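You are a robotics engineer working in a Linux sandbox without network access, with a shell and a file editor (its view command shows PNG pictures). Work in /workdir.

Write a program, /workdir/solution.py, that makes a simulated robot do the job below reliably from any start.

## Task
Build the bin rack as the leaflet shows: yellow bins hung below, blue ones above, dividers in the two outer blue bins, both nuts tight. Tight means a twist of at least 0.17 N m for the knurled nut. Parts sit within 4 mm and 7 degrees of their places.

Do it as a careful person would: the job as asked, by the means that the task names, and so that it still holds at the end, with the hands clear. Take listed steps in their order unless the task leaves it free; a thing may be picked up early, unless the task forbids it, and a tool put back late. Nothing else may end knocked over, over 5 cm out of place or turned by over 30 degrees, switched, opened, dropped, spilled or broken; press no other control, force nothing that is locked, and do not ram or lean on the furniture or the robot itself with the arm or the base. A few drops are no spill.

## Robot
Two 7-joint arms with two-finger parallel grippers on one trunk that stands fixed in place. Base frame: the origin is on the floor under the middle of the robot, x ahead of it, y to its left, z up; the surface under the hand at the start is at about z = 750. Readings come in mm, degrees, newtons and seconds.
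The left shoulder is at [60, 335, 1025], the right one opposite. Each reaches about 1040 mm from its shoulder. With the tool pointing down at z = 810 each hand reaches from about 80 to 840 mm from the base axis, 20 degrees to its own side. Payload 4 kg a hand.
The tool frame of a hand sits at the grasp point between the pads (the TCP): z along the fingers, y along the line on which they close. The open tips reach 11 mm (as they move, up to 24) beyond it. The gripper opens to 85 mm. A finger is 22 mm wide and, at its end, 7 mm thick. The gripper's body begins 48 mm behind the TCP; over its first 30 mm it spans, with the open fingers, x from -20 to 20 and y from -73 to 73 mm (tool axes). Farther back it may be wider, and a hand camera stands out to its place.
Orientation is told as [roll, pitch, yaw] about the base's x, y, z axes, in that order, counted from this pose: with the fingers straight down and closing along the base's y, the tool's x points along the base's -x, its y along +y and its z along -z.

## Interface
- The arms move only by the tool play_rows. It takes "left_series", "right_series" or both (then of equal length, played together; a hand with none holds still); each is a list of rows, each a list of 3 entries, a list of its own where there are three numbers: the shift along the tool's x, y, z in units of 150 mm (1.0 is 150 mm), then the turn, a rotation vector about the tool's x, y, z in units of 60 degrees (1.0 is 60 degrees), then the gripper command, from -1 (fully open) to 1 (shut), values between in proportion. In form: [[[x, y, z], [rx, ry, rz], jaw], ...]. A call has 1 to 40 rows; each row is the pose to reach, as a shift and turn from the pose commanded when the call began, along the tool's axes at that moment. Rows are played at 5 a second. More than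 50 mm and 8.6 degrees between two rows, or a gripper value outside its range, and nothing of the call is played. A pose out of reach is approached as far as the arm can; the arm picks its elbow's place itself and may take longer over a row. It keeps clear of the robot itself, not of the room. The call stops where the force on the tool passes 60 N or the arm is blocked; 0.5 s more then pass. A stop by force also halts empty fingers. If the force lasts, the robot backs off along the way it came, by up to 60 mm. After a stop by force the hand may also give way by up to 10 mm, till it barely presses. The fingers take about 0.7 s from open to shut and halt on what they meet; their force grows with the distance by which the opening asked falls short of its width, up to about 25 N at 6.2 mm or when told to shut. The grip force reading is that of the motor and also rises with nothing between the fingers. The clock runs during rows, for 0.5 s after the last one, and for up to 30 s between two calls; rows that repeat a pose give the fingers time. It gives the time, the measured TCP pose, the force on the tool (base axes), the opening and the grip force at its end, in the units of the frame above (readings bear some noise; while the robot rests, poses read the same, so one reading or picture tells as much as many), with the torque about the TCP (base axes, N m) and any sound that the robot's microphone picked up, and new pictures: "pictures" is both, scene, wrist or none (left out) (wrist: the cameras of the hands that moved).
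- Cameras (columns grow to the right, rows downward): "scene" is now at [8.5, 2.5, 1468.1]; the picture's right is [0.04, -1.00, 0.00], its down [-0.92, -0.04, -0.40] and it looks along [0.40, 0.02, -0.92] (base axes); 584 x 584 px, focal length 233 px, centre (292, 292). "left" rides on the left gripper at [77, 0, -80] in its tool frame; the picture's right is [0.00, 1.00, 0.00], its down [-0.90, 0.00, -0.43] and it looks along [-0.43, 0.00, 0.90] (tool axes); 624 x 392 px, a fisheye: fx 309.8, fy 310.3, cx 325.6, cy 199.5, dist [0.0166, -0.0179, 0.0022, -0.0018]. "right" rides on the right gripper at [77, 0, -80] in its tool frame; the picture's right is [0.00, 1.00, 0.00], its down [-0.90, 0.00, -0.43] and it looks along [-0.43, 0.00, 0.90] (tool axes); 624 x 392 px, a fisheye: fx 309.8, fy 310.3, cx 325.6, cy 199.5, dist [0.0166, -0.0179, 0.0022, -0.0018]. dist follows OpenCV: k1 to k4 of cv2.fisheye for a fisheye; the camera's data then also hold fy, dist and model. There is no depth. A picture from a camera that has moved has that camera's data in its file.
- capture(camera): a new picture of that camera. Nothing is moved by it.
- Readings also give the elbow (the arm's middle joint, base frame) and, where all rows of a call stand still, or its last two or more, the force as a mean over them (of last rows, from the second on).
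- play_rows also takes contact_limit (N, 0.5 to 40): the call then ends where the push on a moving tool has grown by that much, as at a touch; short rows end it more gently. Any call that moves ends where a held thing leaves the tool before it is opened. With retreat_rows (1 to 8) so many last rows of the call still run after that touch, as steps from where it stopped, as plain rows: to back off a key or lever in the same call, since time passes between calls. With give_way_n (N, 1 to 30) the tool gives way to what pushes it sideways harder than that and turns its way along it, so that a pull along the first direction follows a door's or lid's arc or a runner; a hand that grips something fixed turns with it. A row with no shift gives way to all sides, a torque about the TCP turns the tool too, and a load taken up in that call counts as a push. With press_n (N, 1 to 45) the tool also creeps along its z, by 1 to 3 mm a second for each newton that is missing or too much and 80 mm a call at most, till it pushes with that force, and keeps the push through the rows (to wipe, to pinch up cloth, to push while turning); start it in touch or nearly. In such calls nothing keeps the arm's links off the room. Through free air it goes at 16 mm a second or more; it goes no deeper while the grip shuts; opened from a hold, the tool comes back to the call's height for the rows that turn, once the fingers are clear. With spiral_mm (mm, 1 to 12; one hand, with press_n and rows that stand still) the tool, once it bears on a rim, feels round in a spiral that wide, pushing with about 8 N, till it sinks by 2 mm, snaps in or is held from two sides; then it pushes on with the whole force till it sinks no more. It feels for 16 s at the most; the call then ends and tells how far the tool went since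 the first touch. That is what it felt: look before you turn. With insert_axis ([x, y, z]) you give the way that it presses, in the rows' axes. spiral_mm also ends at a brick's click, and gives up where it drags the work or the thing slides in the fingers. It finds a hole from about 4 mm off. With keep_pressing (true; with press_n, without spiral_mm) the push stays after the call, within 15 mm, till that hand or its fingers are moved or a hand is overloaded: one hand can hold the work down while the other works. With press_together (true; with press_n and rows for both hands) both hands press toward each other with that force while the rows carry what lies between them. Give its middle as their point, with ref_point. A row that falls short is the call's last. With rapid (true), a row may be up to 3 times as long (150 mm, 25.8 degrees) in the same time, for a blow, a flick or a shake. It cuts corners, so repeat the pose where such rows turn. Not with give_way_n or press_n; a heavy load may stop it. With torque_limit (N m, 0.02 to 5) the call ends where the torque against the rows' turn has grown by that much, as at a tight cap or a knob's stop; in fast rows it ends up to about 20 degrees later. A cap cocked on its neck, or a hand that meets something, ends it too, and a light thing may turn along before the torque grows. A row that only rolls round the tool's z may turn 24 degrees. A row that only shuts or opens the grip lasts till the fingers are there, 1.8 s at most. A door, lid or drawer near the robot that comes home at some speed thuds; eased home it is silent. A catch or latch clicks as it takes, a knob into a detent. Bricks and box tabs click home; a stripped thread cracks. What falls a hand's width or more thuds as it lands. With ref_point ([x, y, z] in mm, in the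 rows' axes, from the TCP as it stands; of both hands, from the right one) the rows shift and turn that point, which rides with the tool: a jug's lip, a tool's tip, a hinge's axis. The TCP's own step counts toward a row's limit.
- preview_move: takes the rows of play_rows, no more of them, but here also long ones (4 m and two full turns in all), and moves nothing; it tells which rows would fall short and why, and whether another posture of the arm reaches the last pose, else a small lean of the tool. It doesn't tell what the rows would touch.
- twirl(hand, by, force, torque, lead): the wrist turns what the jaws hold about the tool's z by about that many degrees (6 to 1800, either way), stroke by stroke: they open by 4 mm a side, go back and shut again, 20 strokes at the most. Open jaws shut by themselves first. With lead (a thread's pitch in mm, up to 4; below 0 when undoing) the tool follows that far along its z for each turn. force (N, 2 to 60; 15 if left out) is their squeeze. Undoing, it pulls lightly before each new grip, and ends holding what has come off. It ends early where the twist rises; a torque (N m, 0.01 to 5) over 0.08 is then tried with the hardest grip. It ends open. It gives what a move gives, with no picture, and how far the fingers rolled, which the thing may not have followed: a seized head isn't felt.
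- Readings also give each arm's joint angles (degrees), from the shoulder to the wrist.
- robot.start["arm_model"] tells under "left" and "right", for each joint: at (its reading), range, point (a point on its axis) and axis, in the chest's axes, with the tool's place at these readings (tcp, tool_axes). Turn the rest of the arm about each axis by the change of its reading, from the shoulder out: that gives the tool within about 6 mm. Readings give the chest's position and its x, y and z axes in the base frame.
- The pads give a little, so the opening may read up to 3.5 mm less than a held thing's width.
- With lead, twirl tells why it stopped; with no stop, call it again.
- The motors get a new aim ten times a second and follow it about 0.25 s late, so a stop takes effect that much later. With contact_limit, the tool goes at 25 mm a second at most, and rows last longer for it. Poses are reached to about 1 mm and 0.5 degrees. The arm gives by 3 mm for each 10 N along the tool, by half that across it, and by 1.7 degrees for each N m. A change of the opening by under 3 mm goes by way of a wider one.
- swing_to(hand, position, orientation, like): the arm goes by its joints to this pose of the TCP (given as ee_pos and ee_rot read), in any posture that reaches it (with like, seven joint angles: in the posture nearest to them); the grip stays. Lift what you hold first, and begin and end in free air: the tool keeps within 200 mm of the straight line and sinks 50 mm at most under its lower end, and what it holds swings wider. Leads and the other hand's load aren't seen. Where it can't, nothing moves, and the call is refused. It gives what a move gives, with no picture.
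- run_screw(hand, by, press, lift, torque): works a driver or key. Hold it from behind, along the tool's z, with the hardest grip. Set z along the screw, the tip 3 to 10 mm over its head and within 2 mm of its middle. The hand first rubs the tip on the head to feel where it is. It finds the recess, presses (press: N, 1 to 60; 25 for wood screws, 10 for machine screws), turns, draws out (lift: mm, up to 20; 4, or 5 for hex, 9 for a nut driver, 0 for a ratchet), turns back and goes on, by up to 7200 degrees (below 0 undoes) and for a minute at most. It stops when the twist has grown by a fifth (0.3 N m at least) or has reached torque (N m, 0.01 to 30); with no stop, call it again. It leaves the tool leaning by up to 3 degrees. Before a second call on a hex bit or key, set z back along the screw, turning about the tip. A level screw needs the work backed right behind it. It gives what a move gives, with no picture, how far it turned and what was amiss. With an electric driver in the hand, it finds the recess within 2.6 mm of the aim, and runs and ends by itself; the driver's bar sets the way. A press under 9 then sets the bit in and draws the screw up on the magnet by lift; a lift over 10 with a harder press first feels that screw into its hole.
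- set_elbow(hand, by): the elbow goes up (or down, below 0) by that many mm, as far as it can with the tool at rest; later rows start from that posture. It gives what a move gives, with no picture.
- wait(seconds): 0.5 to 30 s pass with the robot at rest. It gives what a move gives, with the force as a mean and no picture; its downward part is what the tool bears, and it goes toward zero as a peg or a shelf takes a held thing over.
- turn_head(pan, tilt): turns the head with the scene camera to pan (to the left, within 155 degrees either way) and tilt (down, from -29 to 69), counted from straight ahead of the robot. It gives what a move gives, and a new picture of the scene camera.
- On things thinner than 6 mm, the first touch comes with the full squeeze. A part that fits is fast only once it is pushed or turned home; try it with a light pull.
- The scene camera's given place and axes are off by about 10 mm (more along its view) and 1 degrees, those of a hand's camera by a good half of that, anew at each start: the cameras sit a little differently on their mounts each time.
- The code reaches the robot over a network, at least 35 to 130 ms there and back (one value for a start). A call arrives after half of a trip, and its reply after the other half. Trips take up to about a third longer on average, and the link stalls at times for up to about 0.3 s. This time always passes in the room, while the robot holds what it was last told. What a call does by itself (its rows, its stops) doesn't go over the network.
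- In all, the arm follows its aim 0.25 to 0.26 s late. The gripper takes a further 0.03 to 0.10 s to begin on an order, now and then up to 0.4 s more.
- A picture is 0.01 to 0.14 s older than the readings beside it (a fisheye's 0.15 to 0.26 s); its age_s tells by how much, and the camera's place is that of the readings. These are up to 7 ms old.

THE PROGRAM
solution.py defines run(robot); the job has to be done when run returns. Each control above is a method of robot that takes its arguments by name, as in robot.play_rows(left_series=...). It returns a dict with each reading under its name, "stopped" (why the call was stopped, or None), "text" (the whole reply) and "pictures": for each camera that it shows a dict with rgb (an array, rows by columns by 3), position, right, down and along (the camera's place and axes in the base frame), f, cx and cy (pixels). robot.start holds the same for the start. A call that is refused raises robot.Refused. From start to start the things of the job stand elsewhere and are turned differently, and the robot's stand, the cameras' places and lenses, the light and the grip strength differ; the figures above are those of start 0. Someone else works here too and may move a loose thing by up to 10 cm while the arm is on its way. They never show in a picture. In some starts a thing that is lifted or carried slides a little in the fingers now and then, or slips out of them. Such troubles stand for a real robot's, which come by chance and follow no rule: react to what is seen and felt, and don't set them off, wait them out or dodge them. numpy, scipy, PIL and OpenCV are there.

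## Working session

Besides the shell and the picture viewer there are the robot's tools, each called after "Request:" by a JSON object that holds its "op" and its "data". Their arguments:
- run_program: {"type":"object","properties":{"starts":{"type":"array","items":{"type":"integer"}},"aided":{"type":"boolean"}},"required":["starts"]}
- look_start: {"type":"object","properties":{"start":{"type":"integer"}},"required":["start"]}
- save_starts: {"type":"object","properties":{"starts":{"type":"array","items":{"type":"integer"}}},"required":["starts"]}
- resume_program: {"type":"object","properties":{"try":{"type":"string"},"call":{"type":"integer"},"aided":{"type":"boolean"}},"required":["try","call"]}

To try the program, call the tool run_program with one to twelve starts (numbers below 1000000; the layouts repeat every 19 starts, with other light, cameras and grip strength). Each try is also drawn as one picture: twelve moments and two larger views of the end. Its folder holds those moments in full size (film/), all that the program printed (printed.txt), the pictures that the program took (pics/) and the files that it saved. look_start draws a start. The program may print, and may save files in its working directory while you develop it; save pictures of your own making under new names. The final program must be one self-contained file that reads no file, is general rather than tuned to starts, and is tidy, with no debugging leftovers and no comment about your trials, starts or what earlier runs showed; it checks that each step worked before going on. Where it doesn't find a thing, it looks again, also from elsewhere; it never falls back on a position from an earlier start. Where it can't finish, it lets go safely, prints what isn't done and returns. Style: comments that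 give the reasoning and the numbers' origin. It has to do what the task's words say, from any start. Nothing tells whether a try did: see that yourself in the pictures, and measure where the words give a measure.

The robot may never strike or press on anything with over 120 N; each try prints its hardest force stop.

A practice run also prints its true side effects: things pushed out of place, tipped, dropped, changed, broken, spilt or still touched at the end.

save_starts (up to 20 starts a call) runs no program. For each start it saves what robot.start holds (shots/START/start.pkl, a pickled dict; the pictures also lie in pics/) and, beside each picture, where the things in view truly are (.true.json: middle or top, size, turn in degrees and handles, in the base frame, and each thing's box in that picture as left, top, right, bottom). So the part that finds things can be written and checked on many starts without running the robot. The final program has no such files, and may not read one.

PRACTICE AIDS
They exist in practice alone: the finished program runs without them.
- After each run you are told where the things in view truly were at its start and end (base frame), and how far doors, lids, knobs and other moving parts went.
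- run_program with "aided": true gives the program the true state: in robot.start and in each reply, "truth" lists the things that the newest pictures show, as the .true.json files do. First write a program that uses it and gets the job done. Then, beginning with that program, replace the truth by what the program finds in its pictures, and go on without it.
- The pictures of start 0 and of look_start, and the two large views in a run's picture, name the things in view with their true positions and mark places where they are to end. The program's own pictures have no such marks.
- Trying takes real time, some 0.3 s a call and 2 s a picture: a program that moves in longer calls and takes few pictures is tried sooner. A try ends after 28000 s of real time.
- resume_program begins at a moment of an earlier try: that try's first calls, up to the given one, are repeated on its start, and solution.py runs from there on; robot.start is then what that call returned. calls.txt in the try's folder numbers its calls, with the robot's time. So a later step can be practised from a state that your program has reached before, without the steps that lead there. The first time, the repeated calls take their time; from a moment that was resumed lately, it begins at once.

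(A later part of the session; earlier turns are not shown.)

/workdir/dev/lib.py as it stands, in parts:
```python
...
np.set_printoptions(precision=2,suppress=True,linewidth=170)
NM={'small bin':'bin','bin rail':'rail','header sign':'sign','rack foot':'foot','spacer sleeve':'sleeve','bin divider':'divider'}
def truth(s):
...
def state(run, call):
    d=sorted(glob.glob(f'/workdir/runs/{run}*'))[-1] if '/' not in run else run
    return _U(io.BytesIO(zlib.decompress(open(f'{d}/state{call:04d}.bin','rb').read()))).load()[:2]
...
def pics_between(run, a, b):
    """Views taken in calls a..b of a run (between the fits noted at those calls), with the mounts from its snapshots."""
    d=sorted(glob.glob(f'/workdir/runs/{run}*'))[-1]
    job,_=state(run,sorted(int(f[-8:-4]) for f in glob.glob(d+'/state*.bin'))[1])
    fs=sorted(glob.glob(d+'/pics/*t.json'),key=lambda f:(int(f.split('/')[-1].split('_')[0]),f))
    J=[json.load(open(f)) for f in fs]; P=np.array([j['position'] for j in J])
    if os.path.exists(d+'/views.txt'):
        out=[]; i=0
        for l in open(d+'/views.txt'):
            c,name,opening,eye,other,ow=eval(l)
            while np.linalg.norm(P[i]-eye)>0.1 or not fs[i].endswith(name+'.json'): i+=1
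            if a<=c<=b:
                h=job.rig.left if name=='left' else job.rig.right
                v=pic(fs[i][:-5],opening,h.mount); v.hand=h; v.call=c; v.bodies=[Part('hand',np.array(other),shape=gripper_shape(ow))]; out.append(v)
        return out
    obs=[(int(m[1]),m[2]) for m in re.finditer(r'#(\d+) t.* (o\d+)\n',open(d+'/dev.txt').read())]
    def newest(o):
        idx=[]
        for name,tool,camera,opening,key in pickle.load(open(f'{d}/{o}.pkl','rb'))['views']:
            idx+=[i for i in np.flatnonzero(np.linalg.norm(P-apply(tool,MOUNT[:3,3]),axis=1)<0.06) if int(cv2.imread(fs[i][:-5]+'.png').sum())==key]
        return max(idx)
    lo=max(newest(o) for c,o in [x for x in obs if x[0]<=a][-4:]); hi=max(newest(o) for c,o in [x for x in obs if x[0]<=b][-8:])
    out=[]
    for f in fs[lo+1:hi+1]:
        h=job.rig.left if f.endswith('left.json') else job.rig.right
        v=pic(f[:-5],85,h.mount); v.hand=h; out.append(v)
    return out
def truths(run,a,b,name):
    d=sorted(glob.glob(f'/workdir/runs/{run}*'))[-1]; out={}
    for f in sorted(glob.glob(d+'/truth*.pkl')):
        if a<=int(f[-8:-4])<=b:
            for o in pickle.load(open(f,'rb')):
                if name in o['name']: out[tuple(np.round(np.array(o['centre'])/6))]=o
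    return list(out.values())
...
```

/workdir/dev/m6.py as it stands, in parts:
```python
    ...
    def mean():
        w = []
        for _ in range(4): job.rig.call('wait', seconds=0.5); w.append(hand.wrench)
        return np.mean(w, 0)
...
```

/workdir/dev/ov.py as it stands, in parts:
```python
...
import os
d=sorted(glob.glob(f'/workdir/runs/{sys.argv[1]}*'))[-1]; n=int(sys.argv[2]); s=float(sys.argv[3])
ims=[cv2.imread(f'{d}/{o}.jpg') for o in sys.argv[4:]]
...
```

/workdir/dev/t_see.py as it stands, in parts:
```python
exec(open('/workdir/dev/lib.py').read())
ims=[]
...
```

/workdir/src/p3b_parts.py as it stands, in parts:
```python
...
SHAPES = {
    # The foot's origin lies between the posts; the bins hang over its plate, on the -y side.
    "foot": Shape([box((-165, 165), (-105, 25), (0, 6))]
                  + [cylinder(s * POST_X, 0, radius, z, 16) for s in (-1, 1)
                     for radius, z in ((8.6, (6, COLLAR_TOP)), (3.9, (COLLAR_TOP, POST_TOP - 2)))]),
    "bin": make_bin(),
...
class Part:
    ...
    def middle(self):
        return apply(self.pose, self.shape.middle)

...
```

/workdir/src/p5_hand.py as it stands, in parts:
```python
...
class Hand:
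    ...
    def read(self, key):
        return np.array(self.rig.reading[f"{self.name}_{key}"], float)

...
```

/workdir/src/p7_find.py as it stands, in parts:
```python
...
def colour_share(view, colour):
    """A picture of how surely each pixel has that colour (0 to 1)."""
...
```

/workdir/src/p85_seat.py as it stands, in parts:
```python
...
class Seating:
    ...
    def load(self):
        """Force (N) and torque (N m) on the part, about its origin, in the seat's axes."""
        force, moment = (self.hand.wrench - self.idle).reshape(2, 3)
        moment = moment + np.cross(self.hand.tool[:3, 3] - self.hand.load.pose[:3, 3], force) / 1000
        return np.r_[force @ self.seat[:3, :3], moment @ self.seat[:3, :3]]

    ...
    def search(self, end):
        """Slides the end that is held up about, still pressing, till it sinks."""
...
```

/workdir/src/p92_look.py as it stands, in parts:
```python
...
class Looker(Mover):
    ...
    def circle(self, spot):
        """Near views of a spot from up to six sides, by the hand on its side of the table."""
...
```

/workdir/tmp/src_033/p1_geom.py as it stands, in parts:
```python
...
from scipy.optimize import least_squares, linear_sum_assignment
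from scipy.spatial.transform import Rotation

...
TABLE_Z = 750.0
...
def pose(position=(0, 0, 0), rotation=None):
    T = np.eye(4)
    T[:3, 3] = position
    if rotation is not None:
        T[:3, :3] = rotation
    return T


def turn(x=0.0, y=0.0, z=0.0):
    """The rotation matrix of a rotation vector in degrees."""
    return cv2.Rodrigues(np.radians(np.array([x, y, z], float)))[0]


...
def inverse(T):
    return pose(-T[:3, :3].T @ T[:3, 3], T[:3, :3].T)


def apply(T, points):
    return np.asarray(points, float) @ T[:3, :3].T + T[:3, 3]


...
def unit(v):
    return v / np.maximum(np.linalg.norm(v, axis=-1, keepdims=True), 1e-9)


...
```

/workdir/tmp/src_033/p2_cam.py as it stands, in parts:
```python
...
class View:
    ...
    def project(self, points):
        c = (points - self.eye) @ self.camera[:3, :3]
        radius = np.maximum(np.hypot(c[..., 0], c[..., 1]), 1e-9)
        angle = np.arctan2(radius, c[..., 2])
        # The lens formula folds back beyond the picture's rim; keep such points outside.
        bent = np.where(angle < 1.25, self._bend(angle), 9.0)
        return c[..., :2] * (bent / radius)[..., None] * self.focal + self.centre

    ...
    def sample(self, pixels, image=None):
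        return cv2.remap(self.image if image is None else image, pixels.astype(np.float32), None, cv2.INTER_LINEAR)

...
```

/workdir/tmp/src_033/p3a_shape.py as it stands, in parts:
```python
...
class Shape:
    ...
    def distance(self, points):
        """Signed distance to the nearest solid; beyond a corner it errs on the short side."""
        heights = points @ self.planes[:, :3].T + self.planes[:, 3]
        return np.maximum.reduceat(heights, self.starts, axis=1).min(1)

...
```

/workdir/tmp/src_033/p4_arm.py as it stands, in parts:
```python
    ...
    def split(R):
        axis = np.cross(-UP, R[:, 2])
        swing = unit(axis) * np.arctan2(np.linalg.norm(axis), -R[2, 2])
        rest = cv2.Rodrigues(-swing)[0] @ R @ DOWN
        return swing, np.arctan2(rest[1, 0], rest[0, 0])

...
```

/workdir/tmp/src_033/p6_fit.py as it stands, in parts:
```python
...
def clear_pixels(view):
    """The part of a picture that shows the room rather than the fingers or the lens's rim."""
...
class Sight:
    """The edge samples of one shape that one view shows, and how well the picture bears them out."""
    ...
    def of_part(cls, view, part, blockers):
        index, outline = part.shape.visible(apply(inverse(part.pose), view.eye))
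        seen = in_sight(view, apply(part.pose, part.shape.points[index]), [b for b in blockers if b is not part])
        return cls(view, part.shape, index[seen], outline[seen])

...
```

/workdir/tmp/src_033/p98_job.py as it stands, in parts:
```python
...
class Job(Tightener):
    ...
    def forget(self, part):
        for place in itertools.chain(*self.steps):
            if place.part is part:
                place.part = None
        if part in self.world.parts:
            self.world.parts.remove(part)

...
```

```bash
cd /workdir; export OMP_NUM_THREADS=1; cat > dev/mkset.py <<'E'
exec(open('/workdir/dev/lib.py').read())
NAME={'bin':'small bin','rail':'bin rail','sign':'header sign','sleeve':'spacer sleeve','divider':'bin divider','nut':'nut'}
cases=pickle.load(open('tmp/drops.pkl','rb')) if os.path.exists('tmp/drops.pkl') else []
for d in sorted(glob.glob(f'runs/{sys.argv[1]}*')):
    run=d.split('/')[1]; txt=open(d+'/dev.txt').read()
    for m in re.finditer(r'#(\d+) t\d+ SETBACK the (.*) slipped',txt):
        a=int(m[1]); nxt=re.search(r'\n#(\d+) t\d+ (refit|found|check)',txt[m.end():])
        if not nxt or any(c['run']==run and c['a']==a for c in cases): continue
        b=int(nxt[1]); job,_=state(run,a); part=job.setback.part
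        known=[p for p in job.world.parts if p is not part]
        T=[o for o in truths(run,a+1,b,NAME[part.kind]) if not any(p.kind==part.kind and np.linalg.norm(p.middle-o['centre'])<12 for p in known)]
        T.sort(key=lambda o:np.linalg.norm(np.subtract(o['centre'],part.middle)[:2]))
        cases.append(dict(run=run,a=a,b=b,kind=part.kind,colour=part.colour,at=part.middle,truth=T[0] if T else None))
        print(len(cases)-1,run[4:],a,b,str(part),part.middle.astype(int),[(o['centre'],o['tilt']) for o in T[:2]])
pickle.dump(cases,open('tmp/drops.pkl','wb'))
E
rm -f tmp/drops.pkl; python dev/mkset.py 037 | cut -c1-130
```

```text
0 start20 166 178 yellow bin [607  41 880] [([593.0, 13.0, 770.0], 0)]
1 start20 380 394 blue bin [458 -71 915] [([398.0, -224.0, 770.0], 0)]
2 start20 571 585 divider [591 -96 941] [([723.0, -91.0, 751.0], 90)]
3 start21 210 222 sleeve [ 523 -157  883] [([470.0, -149.0, 768.0], 0)]
4 start21 281 295 sleeve [ 602 -427  844] [([601.0, -438.0, 768.0], 0)]
5 start21 358 370 rail [617 -19 956] [([529.0, -30.0, 759.0], 90)]
6 start21 473 486 blue bin [660  86 932] [([665.0, 88.0, 820.0], 25)]
7 start21 545 558 blue bin [656 103 959] [([665.0, 85.0, 818.0], 26), ([635.0, 174.0, 791.0], 46)]
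8 start22 105 120 yellow bin [535 -44 837] [([559.0, -60.0, 803.0], 57), ([423.0, 437.0, 960.0], 87)]
9 start24 23 35 rail [ 497 -132  890] [([497.0, -170.0, 779.0], 0)]
10 start24 231 245 sleeve [358 -65 887] [([374.0, -119.0, 760.0], 90)]
11 start24 484 496 blue bin [592  79 906] [([595.0, 83.0, 820.0], 26)]
12 start24 1552 1565 divider [471 141 933] [([505.0, 195.0, 751.0], 90)]
13 start26 78 90 yellow bin [569 117 849] [([586.0, 146.0, 770.0], 0)]
14 start26 214 228 sleeve [411 -78 960] [([491.0, -193.0, 760.0], 90)]
15 start34 297 311 sleeve [491  33 893] [([448.0, 23.0, 760.0], 90)]
16 start34 565 578 divider [642 108 908] [([634.0, 143.0, 767.0], 107)]
17 start35 198 210 sleeve [563  64 953] [([543.0, 39.0, 790.0], 3)]
18 start36 81 94 yellow bin [566 175 853] [([572.0, 159.0, 778.0], 0)]
19 start36 440 450 blue bin [572 206 854] [([563.0, 297.0, 778.0], 0)]
20 start36 460 472 blue bin [667 151 889] [([572.0, 96.0, 770.0], 0)]
21 start36 509 522 divider [635 184 836] [([636.0, 184.0, 782.0], 3)]
22 start36 572 585 divider [664  32 974] [([563.0, 103.0, 751.0], 90)]
23 start36 785 798 nut [ 702 -166  908] []
24 start42 23 35 rail [673 -96 965] [([657.0, -187.0, 773.0], 58)]
25 start42 147 159 yellow bin [662  78 899] [([664.0, 141.0, 778.0], 0)]
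26 start42 271 285 sleeve [527 -16 851] [([494.0, -36.0, 768.0], 0)]
27 start42 521 533 rail [ 605 -105  922] [([624.0, -172.0, 759.0], 90)]
28 start42 630 642 blue bin [631 180 931] [([643.0, 210.0, 778.0], 0)]
29 start42 734 747 divider [718 265 835] [([717.0, 265.0, 782.0], 3)]
30 start42 753 766 divider [717 265 834] [([723.0, 266.0, 771.0], 90)]
31 start42 772 785 divider [763 266 836] [([761.0, 266.0, 782.0], 7)]
32 start42 812 824 divider [681 230 925] [([775.0, 102.0, 751.0], 90)]
33 start48 76 90 yellow bin [657  66 824] [([657.0, 52.0, 778.0], 0)]
34 start48 127 141 yellow bin [597 328 853] [([622.0, 337.0, 778.0], 0)]
35 start48 201 213 yellow bin [614 160 919] [([604.0, 238.0, 778.0], 0)]
36 start48 254 267 sleeve [ 692 -120  952] [([691.0, -121.0, 824.0], 1)]
37 start48 292 305 sleeve [573  75 871] [([418.0, 76.0, 760.0], 90)]
38 start48 363 376 rail [ 639 -158  920] [([627.0, -224.0, 779.0], 0)]
39 start48 495 507 blue bin [496 317 841] [([508.0, 334.0, 778.0], 0)]
40 start48 551 565 blue bin [608 314 844] [([636.0, 380.0, 778.0], 0)]
41 start48 641 653 divider [679  37 945] [([686.0, 122.0, 889.0], 78)]
```

```bash
cd /workdir; export OMP_NUM_THREADS=1; cat > src/p75_tumble.py <<'E'


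# ----------------------------------------------------------------------------
# Finding a fallen part, which may have come to rest at any tilt and on top of anything
# ----------------------------------------------------------------------------
PAIRS = ([0, 1, 2, 0, 0, 1], [0, 1, 2, 1, 2, 2])  # the six entries of a symmetric 3 x 3 matrix


def attitudes(kind):
    """Rotations some 20 degrees apart, without those that a part's symmetry repeats."""
    count = np.arange(110)
    heights = 1 - (2 * count + 1) / len(count)
    tips = [turn(z=137.5 * i) @ turn(y=np.degrees(np.arccos(h))) for i, h in zip(count, heights)
            if h > 0 or kind != "sleeve"]
    spins = range(0, 360 if kind == "bin" else 180 if kind == "divider" else 1, 20)
    return [R @ turn(z=spin) for R in tips for spin in spins]


class Space:
    """The room over a patch of the table in cubes, with the edges and the colour that the views put in each."""

    PITCH = 4.0

    def __init__(self, views, centre, colour, known):
        axes = [np.arange(low, high, self.PITCH) for low, high in
                ((TABLE_Z - 8, TABLE_Z + 185), (centre[1] - 190, centre[1] + 190), (centre[0] - 190, centre[0] + 190))]
        self.points = np.stack(np.meshgrid(*axes, indexing="ij")[::-1], -1).astype(np.float32)
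        flat = self.points.reshape(len(axes[0]) * len(axes[1]), -1, 3)
        edges, tint, weights = 0, 0, 0.3
        for view in views:
            pixels = view.project(flat).astype(np.float32)
            weight = view.sample(pixels, clear_pixels(view))
            weight *= np.minimum(1, (260 / np.linalg.norm(flat - view.eye, axis=2)) ** 2)
            edges = edges + view.sample(pixels, self.new_edges(view, known)) * weight[..., None]
            tint, weights = tint + view.sample(pixels, colour_share(view, colour)) * weight, weights + weight
        self.edges, self.tint = (edges / weights[..., None]).reshape(-1, 6), (tint / weights).ravel()
        points = self.points.reshape(-1, 3)
        taken = points[:, 2] < TABLE_Z - 3
        for part in known:
            local = apply(inverse(part.pose), points)
            near = np.flatnonzero(((local > part.shape.low - 2) & (local < part.shape.high + 2)).all(1))
            taken[near[part.shape.distance(local[near]) < 1]] = True
        self.tint[taken] = -1

    @staticmethod
    def new_edges(view, known):
        """For each pixel a matrix Q, so that d Q d tells how well an edge along d shows there.

        The edges of known parts are left out.
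        """
        dx, dy = cv2.Sobel(view.image, -1, 1, 0), cv2.Sobel(view.image, -1, 0, 1)
        field = np.dstack([(dy * dy - dx * dx).sum(2), -2 * (dx * dy).sum(2)])
        field /= np.linalg.norm(field, axis=2, keepdims=True) + (0.3 * view.image.sum(2, keepdims=True) + 30) ** 2
        fresh = clear_pixels(view).copy()
        for part in known:
            for pixel in view.project(apply(part.pose, Sight.of_part(view, part, known).points)):
                cv2.circle(fresh, np.round(pixel).astype(int).tolist(), 3, 0, -1)
        plus, cross = cv2.split(cv2.GaussianBlur(field * fresh[..., None], (0, 0), 3.5))
        rays = view.rays(np.dstack(np.meshgrid(*map(np.arange, plus.shape[::-1])))).astype(np.float32)
        u, v = (unit(np.gradient(rays, axis=axis)) for axis in (1, 0))
        (ui, uj), (vi, vj) = ([w[..., index] for index in PAIRS] for w in (u, v))
        return plus[..., None] * (ui * uj - vi * vj) + cross[..., None] * (ui * vj + vi * uj)

    def guesses(self, kind):
        """The likeliest pose for each attitude, best first."""
        shape, size = SHAPES[kind], self.points.shape[:3]
        strides, found = np.array([1, size[2], size[1] * size[2]]), []
        pad = int(shape.radius / self.PITCH + 1) * strides.sum()

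        def summed(volume, offsets, weights, total):
            volume = np.pad(volume, pad)
            for start, weight in zip(pad + np.round(offsets / self.PITCH).astype(int) @ strides, weights):
                cv2.scaleAdd(volume[start:start + len(total)], float(weight), total, total)
            return total

        hull = ConvexHull(shape.corners).equations
        outer = (shape.points @ hull[:, :3].T + hull[:, 3]).max(1) > -1.5
        chosen = np.flatnonzero(outer)[::3]
        directions, which = np.unique(np.round(np.abs(shape.tangents[chosen]) * 2), axis=0, return_inverse=True)
        for R in attitudes(kind):
            ups, tangents = shape.normals[chosen] @ R[2], shape.tangents[chosen] @ R.T
            shown = np.where(shape.smooth[chosen], np.abs(ups.mean(1)) < 0.25, np.clip(ups.max(1) + 0.5, 0, 1))
            weights = shown * shape.lengths[chosen] * (1 - 0.7 * tangents[:, 2] ** 2)
            offsets, score = (shape.points[chosen] - shape.middle) @ R.T, np.zeros(len(self.tint), np.float32)
            terms = (tangents[:, PAIRS[0]] * tangents[:, PAIRS[1]] * [1, 1, 1, 2, 2, 2]).astype(np.float32)
            for term in np.unique(np.round(terms[weights > 0], 2), axis=0):
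                alike = (np.abs(terms - term).max(1) < 0.006) & (weights > 0)
                summed(self.edges @ term, offsets[alike], weights[alike] / weights.sum(), score)
            core = (shape.core[::len(shape.core) // 12] - shape.middle) @ R.T
            tint = summed(self.tint, core, np.full(len(core), 1 / len(core)), 0 * score)
            score *= np.maximum(tint, 0) ** 2
            best = np.argmax(score)
            found.append((score[best], pose(self.points.reshape(-1, 3)[best] - R @ shape.middle, R)))
        return sorted(found, key=lambda guess: -guess[0])
E
sed -i 's/^from scipy.spatial.transform import Rotation/from scipy.spatial import ConvexHull\nfrom scipy.spatial.transform import Rotation/' src/p1_geom.py
cat > dev/t_tum.py <<'E'
exec(open('/workdir/dev/lib.py').read())
cases=pickle.load(open('tmp/drops.pkl','rb'))
def case(i):
    f=f'tmp/case{i}.pkl'; c=cases[i]
    job,_=state(c['run'],c['a']); part=job.setback.part; job.forget(part)
    views=pics_between(c['run'],c['a'],c['b'])
    return c,job,views
if __name__=='__main__':
  ims=[]
  for i in map(int,sys.argv[1:]):
    c,job,views=case(i); known=job.world.parts; kind=c['kind']; t=time.time()
    tc=np.array(c['truth']['centre'] if c['truth'] else (776,-35,762))
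    S=Space(views,c['at'],c['colour'],known); t1=time.time()
    G=S.guesses(kind); t2=time.time()
    d=[np.linalg.norm(apply(T,SHAPES[kind].middle)-tc) for _,T in G]
    print(i,kind,len(views),'t',round(t1-t,1),round(t2-t1,1),'rank',next((k for k,x in enumerate(d) if x<12),None),[(round(float(s),3),round(x)) for (s,_),x in list(zip(G,d))[:4]],flush=True)
E
timeout 550 python dev/t_tum.py 6 7 11 16 17 41 2 14 23 10
```

```text
6 bin 6 t 1.4 28.2 rank 0 [(0.054, 10), (0.054, 4), (0.052, 14), (0.051, 10)]
7 bin 6 t 1.3 28.3 rank 0 [(0.075, 4), (0.074, 9), (0.072, 104), (0.067, 17)]
11 bin 6 t 1.3 28.0 rank 0 [(0.08, 10), (0.079, 3), (0.077, 15), (0.075, 3)]
16 divider 7 t 1.5 9.4 rank 73 [(0.189, 159), (0.185, 152), (0.185, 152), (0.184, 160)]
17 sleeve 6 t 1.2 0.8 rank 43 [(0.092, 225), (0.083, 221), (0.08, 218), (0.068, 218)]
41 divider 7 t 1.6 6.5 rank None [(0.2, 302), (0.198, 299), (0.193, 305), (0.18, 303)]
2 divider 7 t 1.6 8.2 rank None [(0.186, 266), (0.176, 258), (0.175, 263), (0.165, 260)]
14 sleeve 6 t 1.4 1.3 rank 9 [(0.065, 206), (0.06, 209), (0.052, 210), (0.049, 264)]
23 nut 5 t 1.1 3.2 rank 0 [(0.118, 9), (0.117, 13), (0.115, 10), (0.112, 13)]
10 sleeve 6 t 1.2 0.9 rank None [(0.073, 181), (0.058, 176), (0.057, 218), (0.057, 186)]
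```

```bash
cd /workdir; wc -l src/*.py dev/*.py | head -80; cat dev/mk.sh
```

```text
    75 src/p1_geom.py
    89 src/p2_cam.py
   109 src/p3a_shape.py
   118 src/p3b_parts.py
    99 src/p4_arm.py
   205 src/p5_hand.py
   244 src/p6_fit.py
    94 src/p75_tumble.py
   248 src/p7_find.py
   129 src/p85_seat.py
   310 src/p8_plan.py
   140 src/p90_job.py
   291 src/p92_look.py
   144 src/p94_work.py
   120 src/p96_nut.py
   202 src/p98_job.py
    28 dev/base0.py
    50 dev/base1.py
    33 dev/base2.py
    52 dev/cal0.py
    32 dev/cal1.py
    14 dev/cal2.py
    10 dev/crop.py
   103 dev/d_base.py
    89 dev/fitgeo.py
    72 dev/geo.py
   111 dev/lib.py
    28 dev/lib0.py
    15 dev/m1.py
    13 dev/m2.py
    33 dev/m3.py
    14 dev/m4.py
    77 dev/m5.py
    60 dev/m6.py
    13 dev/m7.py
    13 dev/m8.py
    50 dev/m9.py
    16 dev/m_q.py
    23 dev/m_survey.py
    32 dev/m_survey2.py
    15 dev/mkset.py
   106 dev/old_shape.py
    11 dev/ov.py
    11 dev/show.py
    11 dev/sub.py
    11 dev/t_cal.py
    15 dev/t_clut.py
    18 dev/t_clut2.py
    19 dev/t_find.py
    11 dev/t_foot.py
    18 dev/t_foot2.py
    24 dev/t_foot3.py
    23 dev/t_gap.py
    31 dev/t_mem.py
    39 dev/t_plan.py
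    14 dev/t_route.py
     8 dev/t_see.py
    13 dev/t_tub.py
    16 dev/t_tum.py
    63 dev/t_walk.py
    16 dev/t_why.py
  4091 total
#!/bin/bash
# usage: mk.sh main.py [state.bin] -> src/p*.py + dev base + main (+ embedded state) into solution.py
cd /workdir; cat $(LC_ALL=C ls src/p[0-9]*.py) dev/d_base.py $1 > solution.py
if [ -n "$2" ]; then echo "STATE = '$(base64 -w0 $2)'" >> solution.py; else echo "STATE = None" >> solution.py; fi
python -m py_compile solution.py && wc -l solution.py
```

```bash
cd /workdir; cat src/p1_geom.py src/p2_cam.py src/p3a_shape.py
```

```text
import collections
import copy
import functools
import itertools

import cv2
import numpy as np
from scipy import ndimage
from scipy.optimize import least_squares, linear_sum_assignment
from scipy.spatial import ConvexHull
from scipy.spatial.transform import Rotation

# ----------------------------------------------------------------------------
# Poses: 4 x 4 matrices in the base frame, mm and degrees
# ----------------------------------------------------------------------------
TABLE_Z = 750.0
X, Y, Z = np.eye(3)
UP = Z


def pose(position=(0, 0, 0), rotation=None):
    T = np.eye(4)
    T[:3, 3] = position
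    if rotation is not None:
        T[:3, :3] = rotation
    return T


def turn(x=0.0, y=0.0, z=0.0):
    """The rotation matrix of a rotation vector in degrees."""
    return cv2.Rodrigues(np.radians(np.array([x, y, z], float)))[0]


def turn_vector(R):
    return Rotation.from_matrix(R[:3, :3]).as_rotvec(degrees=True)


def inverse(T):
    return pose(-T[:3, :3].T @ T[:3, 3], T[:3, :3].T)


def apply(T, points):
    return np.asarray(points, float) @ T[:3, :3].T + T[:3, 3]


def shifted(T, shift):
    return pose(shift) @ T


def backed(tool, distance):
    return tool @ pose(-distance * Z)


def nudged(T, step, centre):
    """T shifted by step[:3] and turned by step[3:] about a centre, all in base axes."""
    R = turn(*step[3:])
    return pose(centre + step[:3] + R @ (T[:3, 3] - centre), R @ T[:3, :3])


def unit(v):
    return v / np.maximum(np.linalg.norm(v, axis=-1, keepdims=True), 1e-9)


def heading(T):
    return np.degrees(np.arctan2(T[1, 0], T[0, 0]))


def lean(T):
    return np.degrees(np.arccos(np.clip(T[2, 2], -1, 1)))


def gap(A, B):
    """How far two poses are apart: (mm, degrees)."""
    return (np.linalg.norm(A[:3, 3] - B[:3, 3]),
            np.linalg.norm(turn_vector(A[:3, :3].T @ B[:3, :3])))


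# ----------------------------------------------------------------------------
# Hand cameras
# ----------------------------------------------------------------------------
# The camera's nominal place on the tool, from the robot's description.
MOUNT = pose([76.9, 0.0, -79.9],
             np.array([[0.0, -0.9026, -0.4305], [1.0, 0.0, 0.0], [0.0, -0.4305, 0.9026]]))


class View:
    """A fisheye picture with the pose of the tool that carried the camera."""

    def __init__(self, picture, opening, mount=MOUNT):
        axes = np.array([picture["right"], picture["down"], picture["along"]], float).T
        told = pose(picture["position"], Rotation.from_matrix(axes).as_matrix())
        self.tool = told @ inverse(MOUNT)
        self.rgb = np.ascontiguousarray(picture["rgb"][..., :3])
        self.focal = np.array([picture["f"], picture["fy"]], float)
        self.centre = np.array([picture["cx"], picture["cy"]], float)
        self.dist = np.array(picture["dist"], float)
        self.opening = opening
        self.image = cv2.GaussianBlur(self.rgb.astype(np.float32), (0, 0), 0.6)
        self.clear, self.colours = None, {}
        self.hand, self.bodies = None, []  # whose camera it is, and the other hand as it stood
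        self.set_mount(mount)

    def set_mount(self, mount):
        self.camera = self.tool @ mount
        self.eye = self.camera[:3, 3]

    def _bend(self, angle):
        a2 = angle * angle
        k = self.dist
        return angle * (1 + a2 * (k[0] + a2 * (k[1] + a2 * (k[2] + a2 * k[3]))))

    def project(self, points):
        c = (points - self.eye) @ self.camera[:3, :3]
        radius = np.maximum(np.hypot(c[..., 0], c[..., 1]), 1e-9)
        angle = np.arctan2(radius, c[..., 2])
        # The lens formula folds back beyond the picture's rim; keep such points outside.
        bent = np.where(angle < 1.25, self._bend(angle), 9.0)
        return c[..., :2] * (bent / radius)[..., None] * self.focal + self.centre

    def camera_rays(self, pixels):
        d = (np.asarray(pixels, float) - self.centre) / self.focal
        bent = np.maximum(np.linalg.norm(d, axis=-1), 1e-9)
        angle = bent.copy()
        for _ in range(6):
            angle += bent - self._bend(angle)
        return np.concatenate([d * (np.sin(angle) / bent)[..., None], np.cos(angle)[..., None]], -1)

    def rays(self, pixels):
        return self.camera_rays(pixels) @ self.camera[:3, :3].T

    def on_plane(self, pixels, z):
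        d = self.rays(pixels)
        return self.eye + d * ((z - self.eye[2]) / np.minimum(d[..., 2], -1e-3))[..., None]

    def shows(self, pixels):
        """Which pixels lie well inside both the picture and the lens's image circle."""
        height, width = self.rgb.shape[:2]
        x, y = pixels[..., 0], pixels[..., 1]
        return ((x > 5) & (x < width - 6) & (y > 5) & (y < height - 6)
                & (np.hypot(x - self.centre[0], y - self.centre[1]) < 312))

    def sample(self, pixels, image=None):
        return cv2.remap(self.image if image is None else image, pixels.astype(np.float32), None, cv2.INTER_LINEAR)

    def edges_near(self, points, tangents, reach):
        """The three strongest picture edges within reach pixels of each model point.

        Gives the points' pixels, the normals there, and the edges' offsets and contrasts.
        """
        pixels = self.project(points)
        along = unit(self.project(points + 0.5 * tangents) - pixels)
        across = np.c_[-along[:, 1], along[:, 0]]
        offsets = np.arange(-reach - 1, reach + 1.01, 0.5)
        line = pixels[:, None] + offsets[None, :, None] * across[:, None]
        profile = sum(cv2.remap(self.image, (line + a * along[:, None]).astype(np.float32), None, cv2.INTER_CUBIC)
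                      for a in (-1.2, 0, 1.2)) / 3
        # Contrast counts relative to the brightness there, so that shade and exposure matter little.
        step = np.linalg.norm(profile[:, 2:] - profile[:, :-2], axis=2)
        step /= 0.5 * np.linalg.norm(profile, axis=2).mean(1, keepdims=True) + 40
        peaks = np.where((step[:, 1:-1] > step[:, 2:]) & (step[:, 1:-1] >= step[:, :-2]), step[:, 1:-1], 0)
        best = np.argsort(-peaks, axis=1)[:, :3]
        a, b, c = (np.take_along_axis(step, best + k, 1) for k in (0, 1, 2))
        fine = np.clip(0.25 * (a - c) / np.minimum(a - 2 * b + c, -1e-6), -0.5, 0.5)
        return pixels, across, offsets[best + 2] + fine, np.take_along_axis(peaks, best, 1)


# ----------------------------------------------------------------------------
# Shapes: unions of convex prisms
# ----------------------------------------------------------------------------
class Prism:
    """A convex outline drawn out from lo to hi along one axis (0, 1, 2 = x, y, z).

    The outline lies in the other two axes, taken in their order.  The side
    edges of a round prism show only where they form its outline.
    """

    def __init__(self, outline, lo, hi, axis=2, round_=False):
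        outline = np.array(outline, float)
        lo, hi = min(lo, hi), max(lo, hi)
        low, high = (np.insert(outline, axis, level, axis=1) for level in (lo, hi))
        self.corners = np.vstack([low, high])
        along = np.eye(3)[axis]
        sides = unit(np.cross(np.roll(low, -1, 0) - low, along))
        sides *= np.sign(((low - low.mean(0)) * sides).sum(1))[:, None]
        self.planes = np.vstack([np.c_[sides, -(sides * low).sum(1)],
                                 np.r_[-along, lo], np.r_[along, -hi]])
        self.edges = []  # (start, end, normals of the two faces, smooth)
        for i, normal in enumerate(sides):
            j = (i + 1) % len(sides)
            self.edges += [(low[i], low[j], (normal, -along), False),
                           (high[i], high[j], (normal, along), False),
                           (low[j], high[j], (normal, sides[j]), round_)]


def box(x, y, z):
    return Prism([(x[0], y[0]), (x[1], y[0]), (x[1], y[1]), (x[0], y[1])], *z)


def oval(x, y, rx, ry, count=24):
    a = np.arange(count) * 2 * np.pi / count
    grow = 2 / (1 + np.cos(np.pi / count))  # the polygon straddles the true curve
    return np.c_[x + grow * rx * np.cos(a), y + grow * ry * np.sin(a)]


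def cylinder(x, y, radius, z, count=24):
    return Prism(oval(x, y, radius, radius, count), *z, round_=True)


def rim(outline, z, facing):
    """The edges round the mouth of a hole in a level face."""
    points = np.c_[outline, np.full(len(outline), z)]
    normal = UP * facing
    return [(p, q, (normal, normal), False) for p, q in zip(points, np.roll(points, -1, 0))]


class Shape:
    """Solids with sample points along the edges that their union really has."""

    def __init__(self, solids, rims=(), spacing=2.5):
        self.solids = solids
        self.planes = np.vstack([s.planes for s in solids])
        self.starts = np.cumsum([0] + [len(s.planes) for s in solids[:-1]])
        self.corners = np.vstack([s.corners for s in solids])
        self.low, self.high = self.corners.min(0), self.corners.max(0)
        self.middle = (self.low + self.high) / 2
        self.radius = np.linalg.norm(self.corners - self.middle, axis=1).max()
        # Points spread through the body, where its colour shows from any side.
        self.core = np.vstack([c.mean(0) + share * (c[::max(1, len(c) // 12)] - c.mean(0))
                               for c in (s.corners for s in solids) for share in (0.3, 0.7)])
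        rows = []
        for p, q, normals, smooth in [e for s in solids for e in s.edges] + list(rims):
            length = np.linalg.norm(q - p)
            count = max(1, round(length / spacing))
            rows += [(p + (q - p) * (i + 0.5) / count, unit(q - p), normals, smooth, length / count)
                     for i in range(count)]
        points, tangents, normals, smooth, lengths = (np.array(c) for c in zip(*rows))
        # An edge of one solid is no edge of the union where another solid carries on
        # one of its faces or covers it.
        a, b = normals[:, 0], normals[:, 1]
        is_rim = (a * b).sum(1) > 0.999
        on_a, on_b = np.cross(tangents, a), np.cross(tangents, b)
        on_a *= np.sign((on_a * b).sum(1))[:, None]
        on_b *= np.sign((on_b * a).sum(1))[:, None]
        buried = ((self.distance(points + 0.6 * on_a - 0.02 * a) < 0)
                  | (self.distance(points + 0.6 * on_b - 0.02 * b) < 0)
                  | (self.distance(points + 0.1 * (a + b)) < 0))
        self.keep = is_rim | ~buried
        self.points, self.tangents, self.normals, self.smooth, self.lengths = (
            c[self.keep] for c in (points, tangents, normals, smooth, lengths))

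    def distance(self, points):
        """Signed distance to the nearest solid; beyond a corner it errs on the short side."""
        heights = points @ self.planes[:, :3].T + self.planes[:, 3]
        return np.maximum.reduceat(heights, self.starts, axis=1).min(1)

    def crosses(self, starts, ends, grow=0.0):
        """Which of the straight paths pass through the shape, grown by so many mm."""
        height = starts @ self.planes[:, :3].T + self.planes[:, 3] - grow
        rate = (ends - starts) @ self.planes[:, :3].T
        t = -height / np.where(np.abs(rate) < 1e-9, 1e-9, rate)
        enter = np.maximum.reduceat(np.where(rate <= -1e-9, t, 0.0), self.starts, axis=1)
        leave = np.minimum.reduceat(np.where(rate > -1e-9, t, 1.0), self.starts, axis=1)
        return (np.maximum(enter, 0) < np.minimum(leave, 1)).any(1)

    def visible(self, eye):
        """Indices of the edge samples seen from eye, and which of them form the outline."""
        facing = np.einsum("nij,nj->ni", self.normals, eye - self.points) > 0
        contour = facing[:, 0] != facing[:, 1]
        index = np.flatnonzero(contour | (facing.all(1) & ~self.smooth))
        points = self.points[index]
        index = index[~self.crosses(points, eye + 0 * points, -0.1)]
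        points = self.points[index] + 0.3 * unit(self.normals[index].sum(1))
        return index, contour[index] & ~self.crosses(points, 2 * points - eye, -0.1)
```

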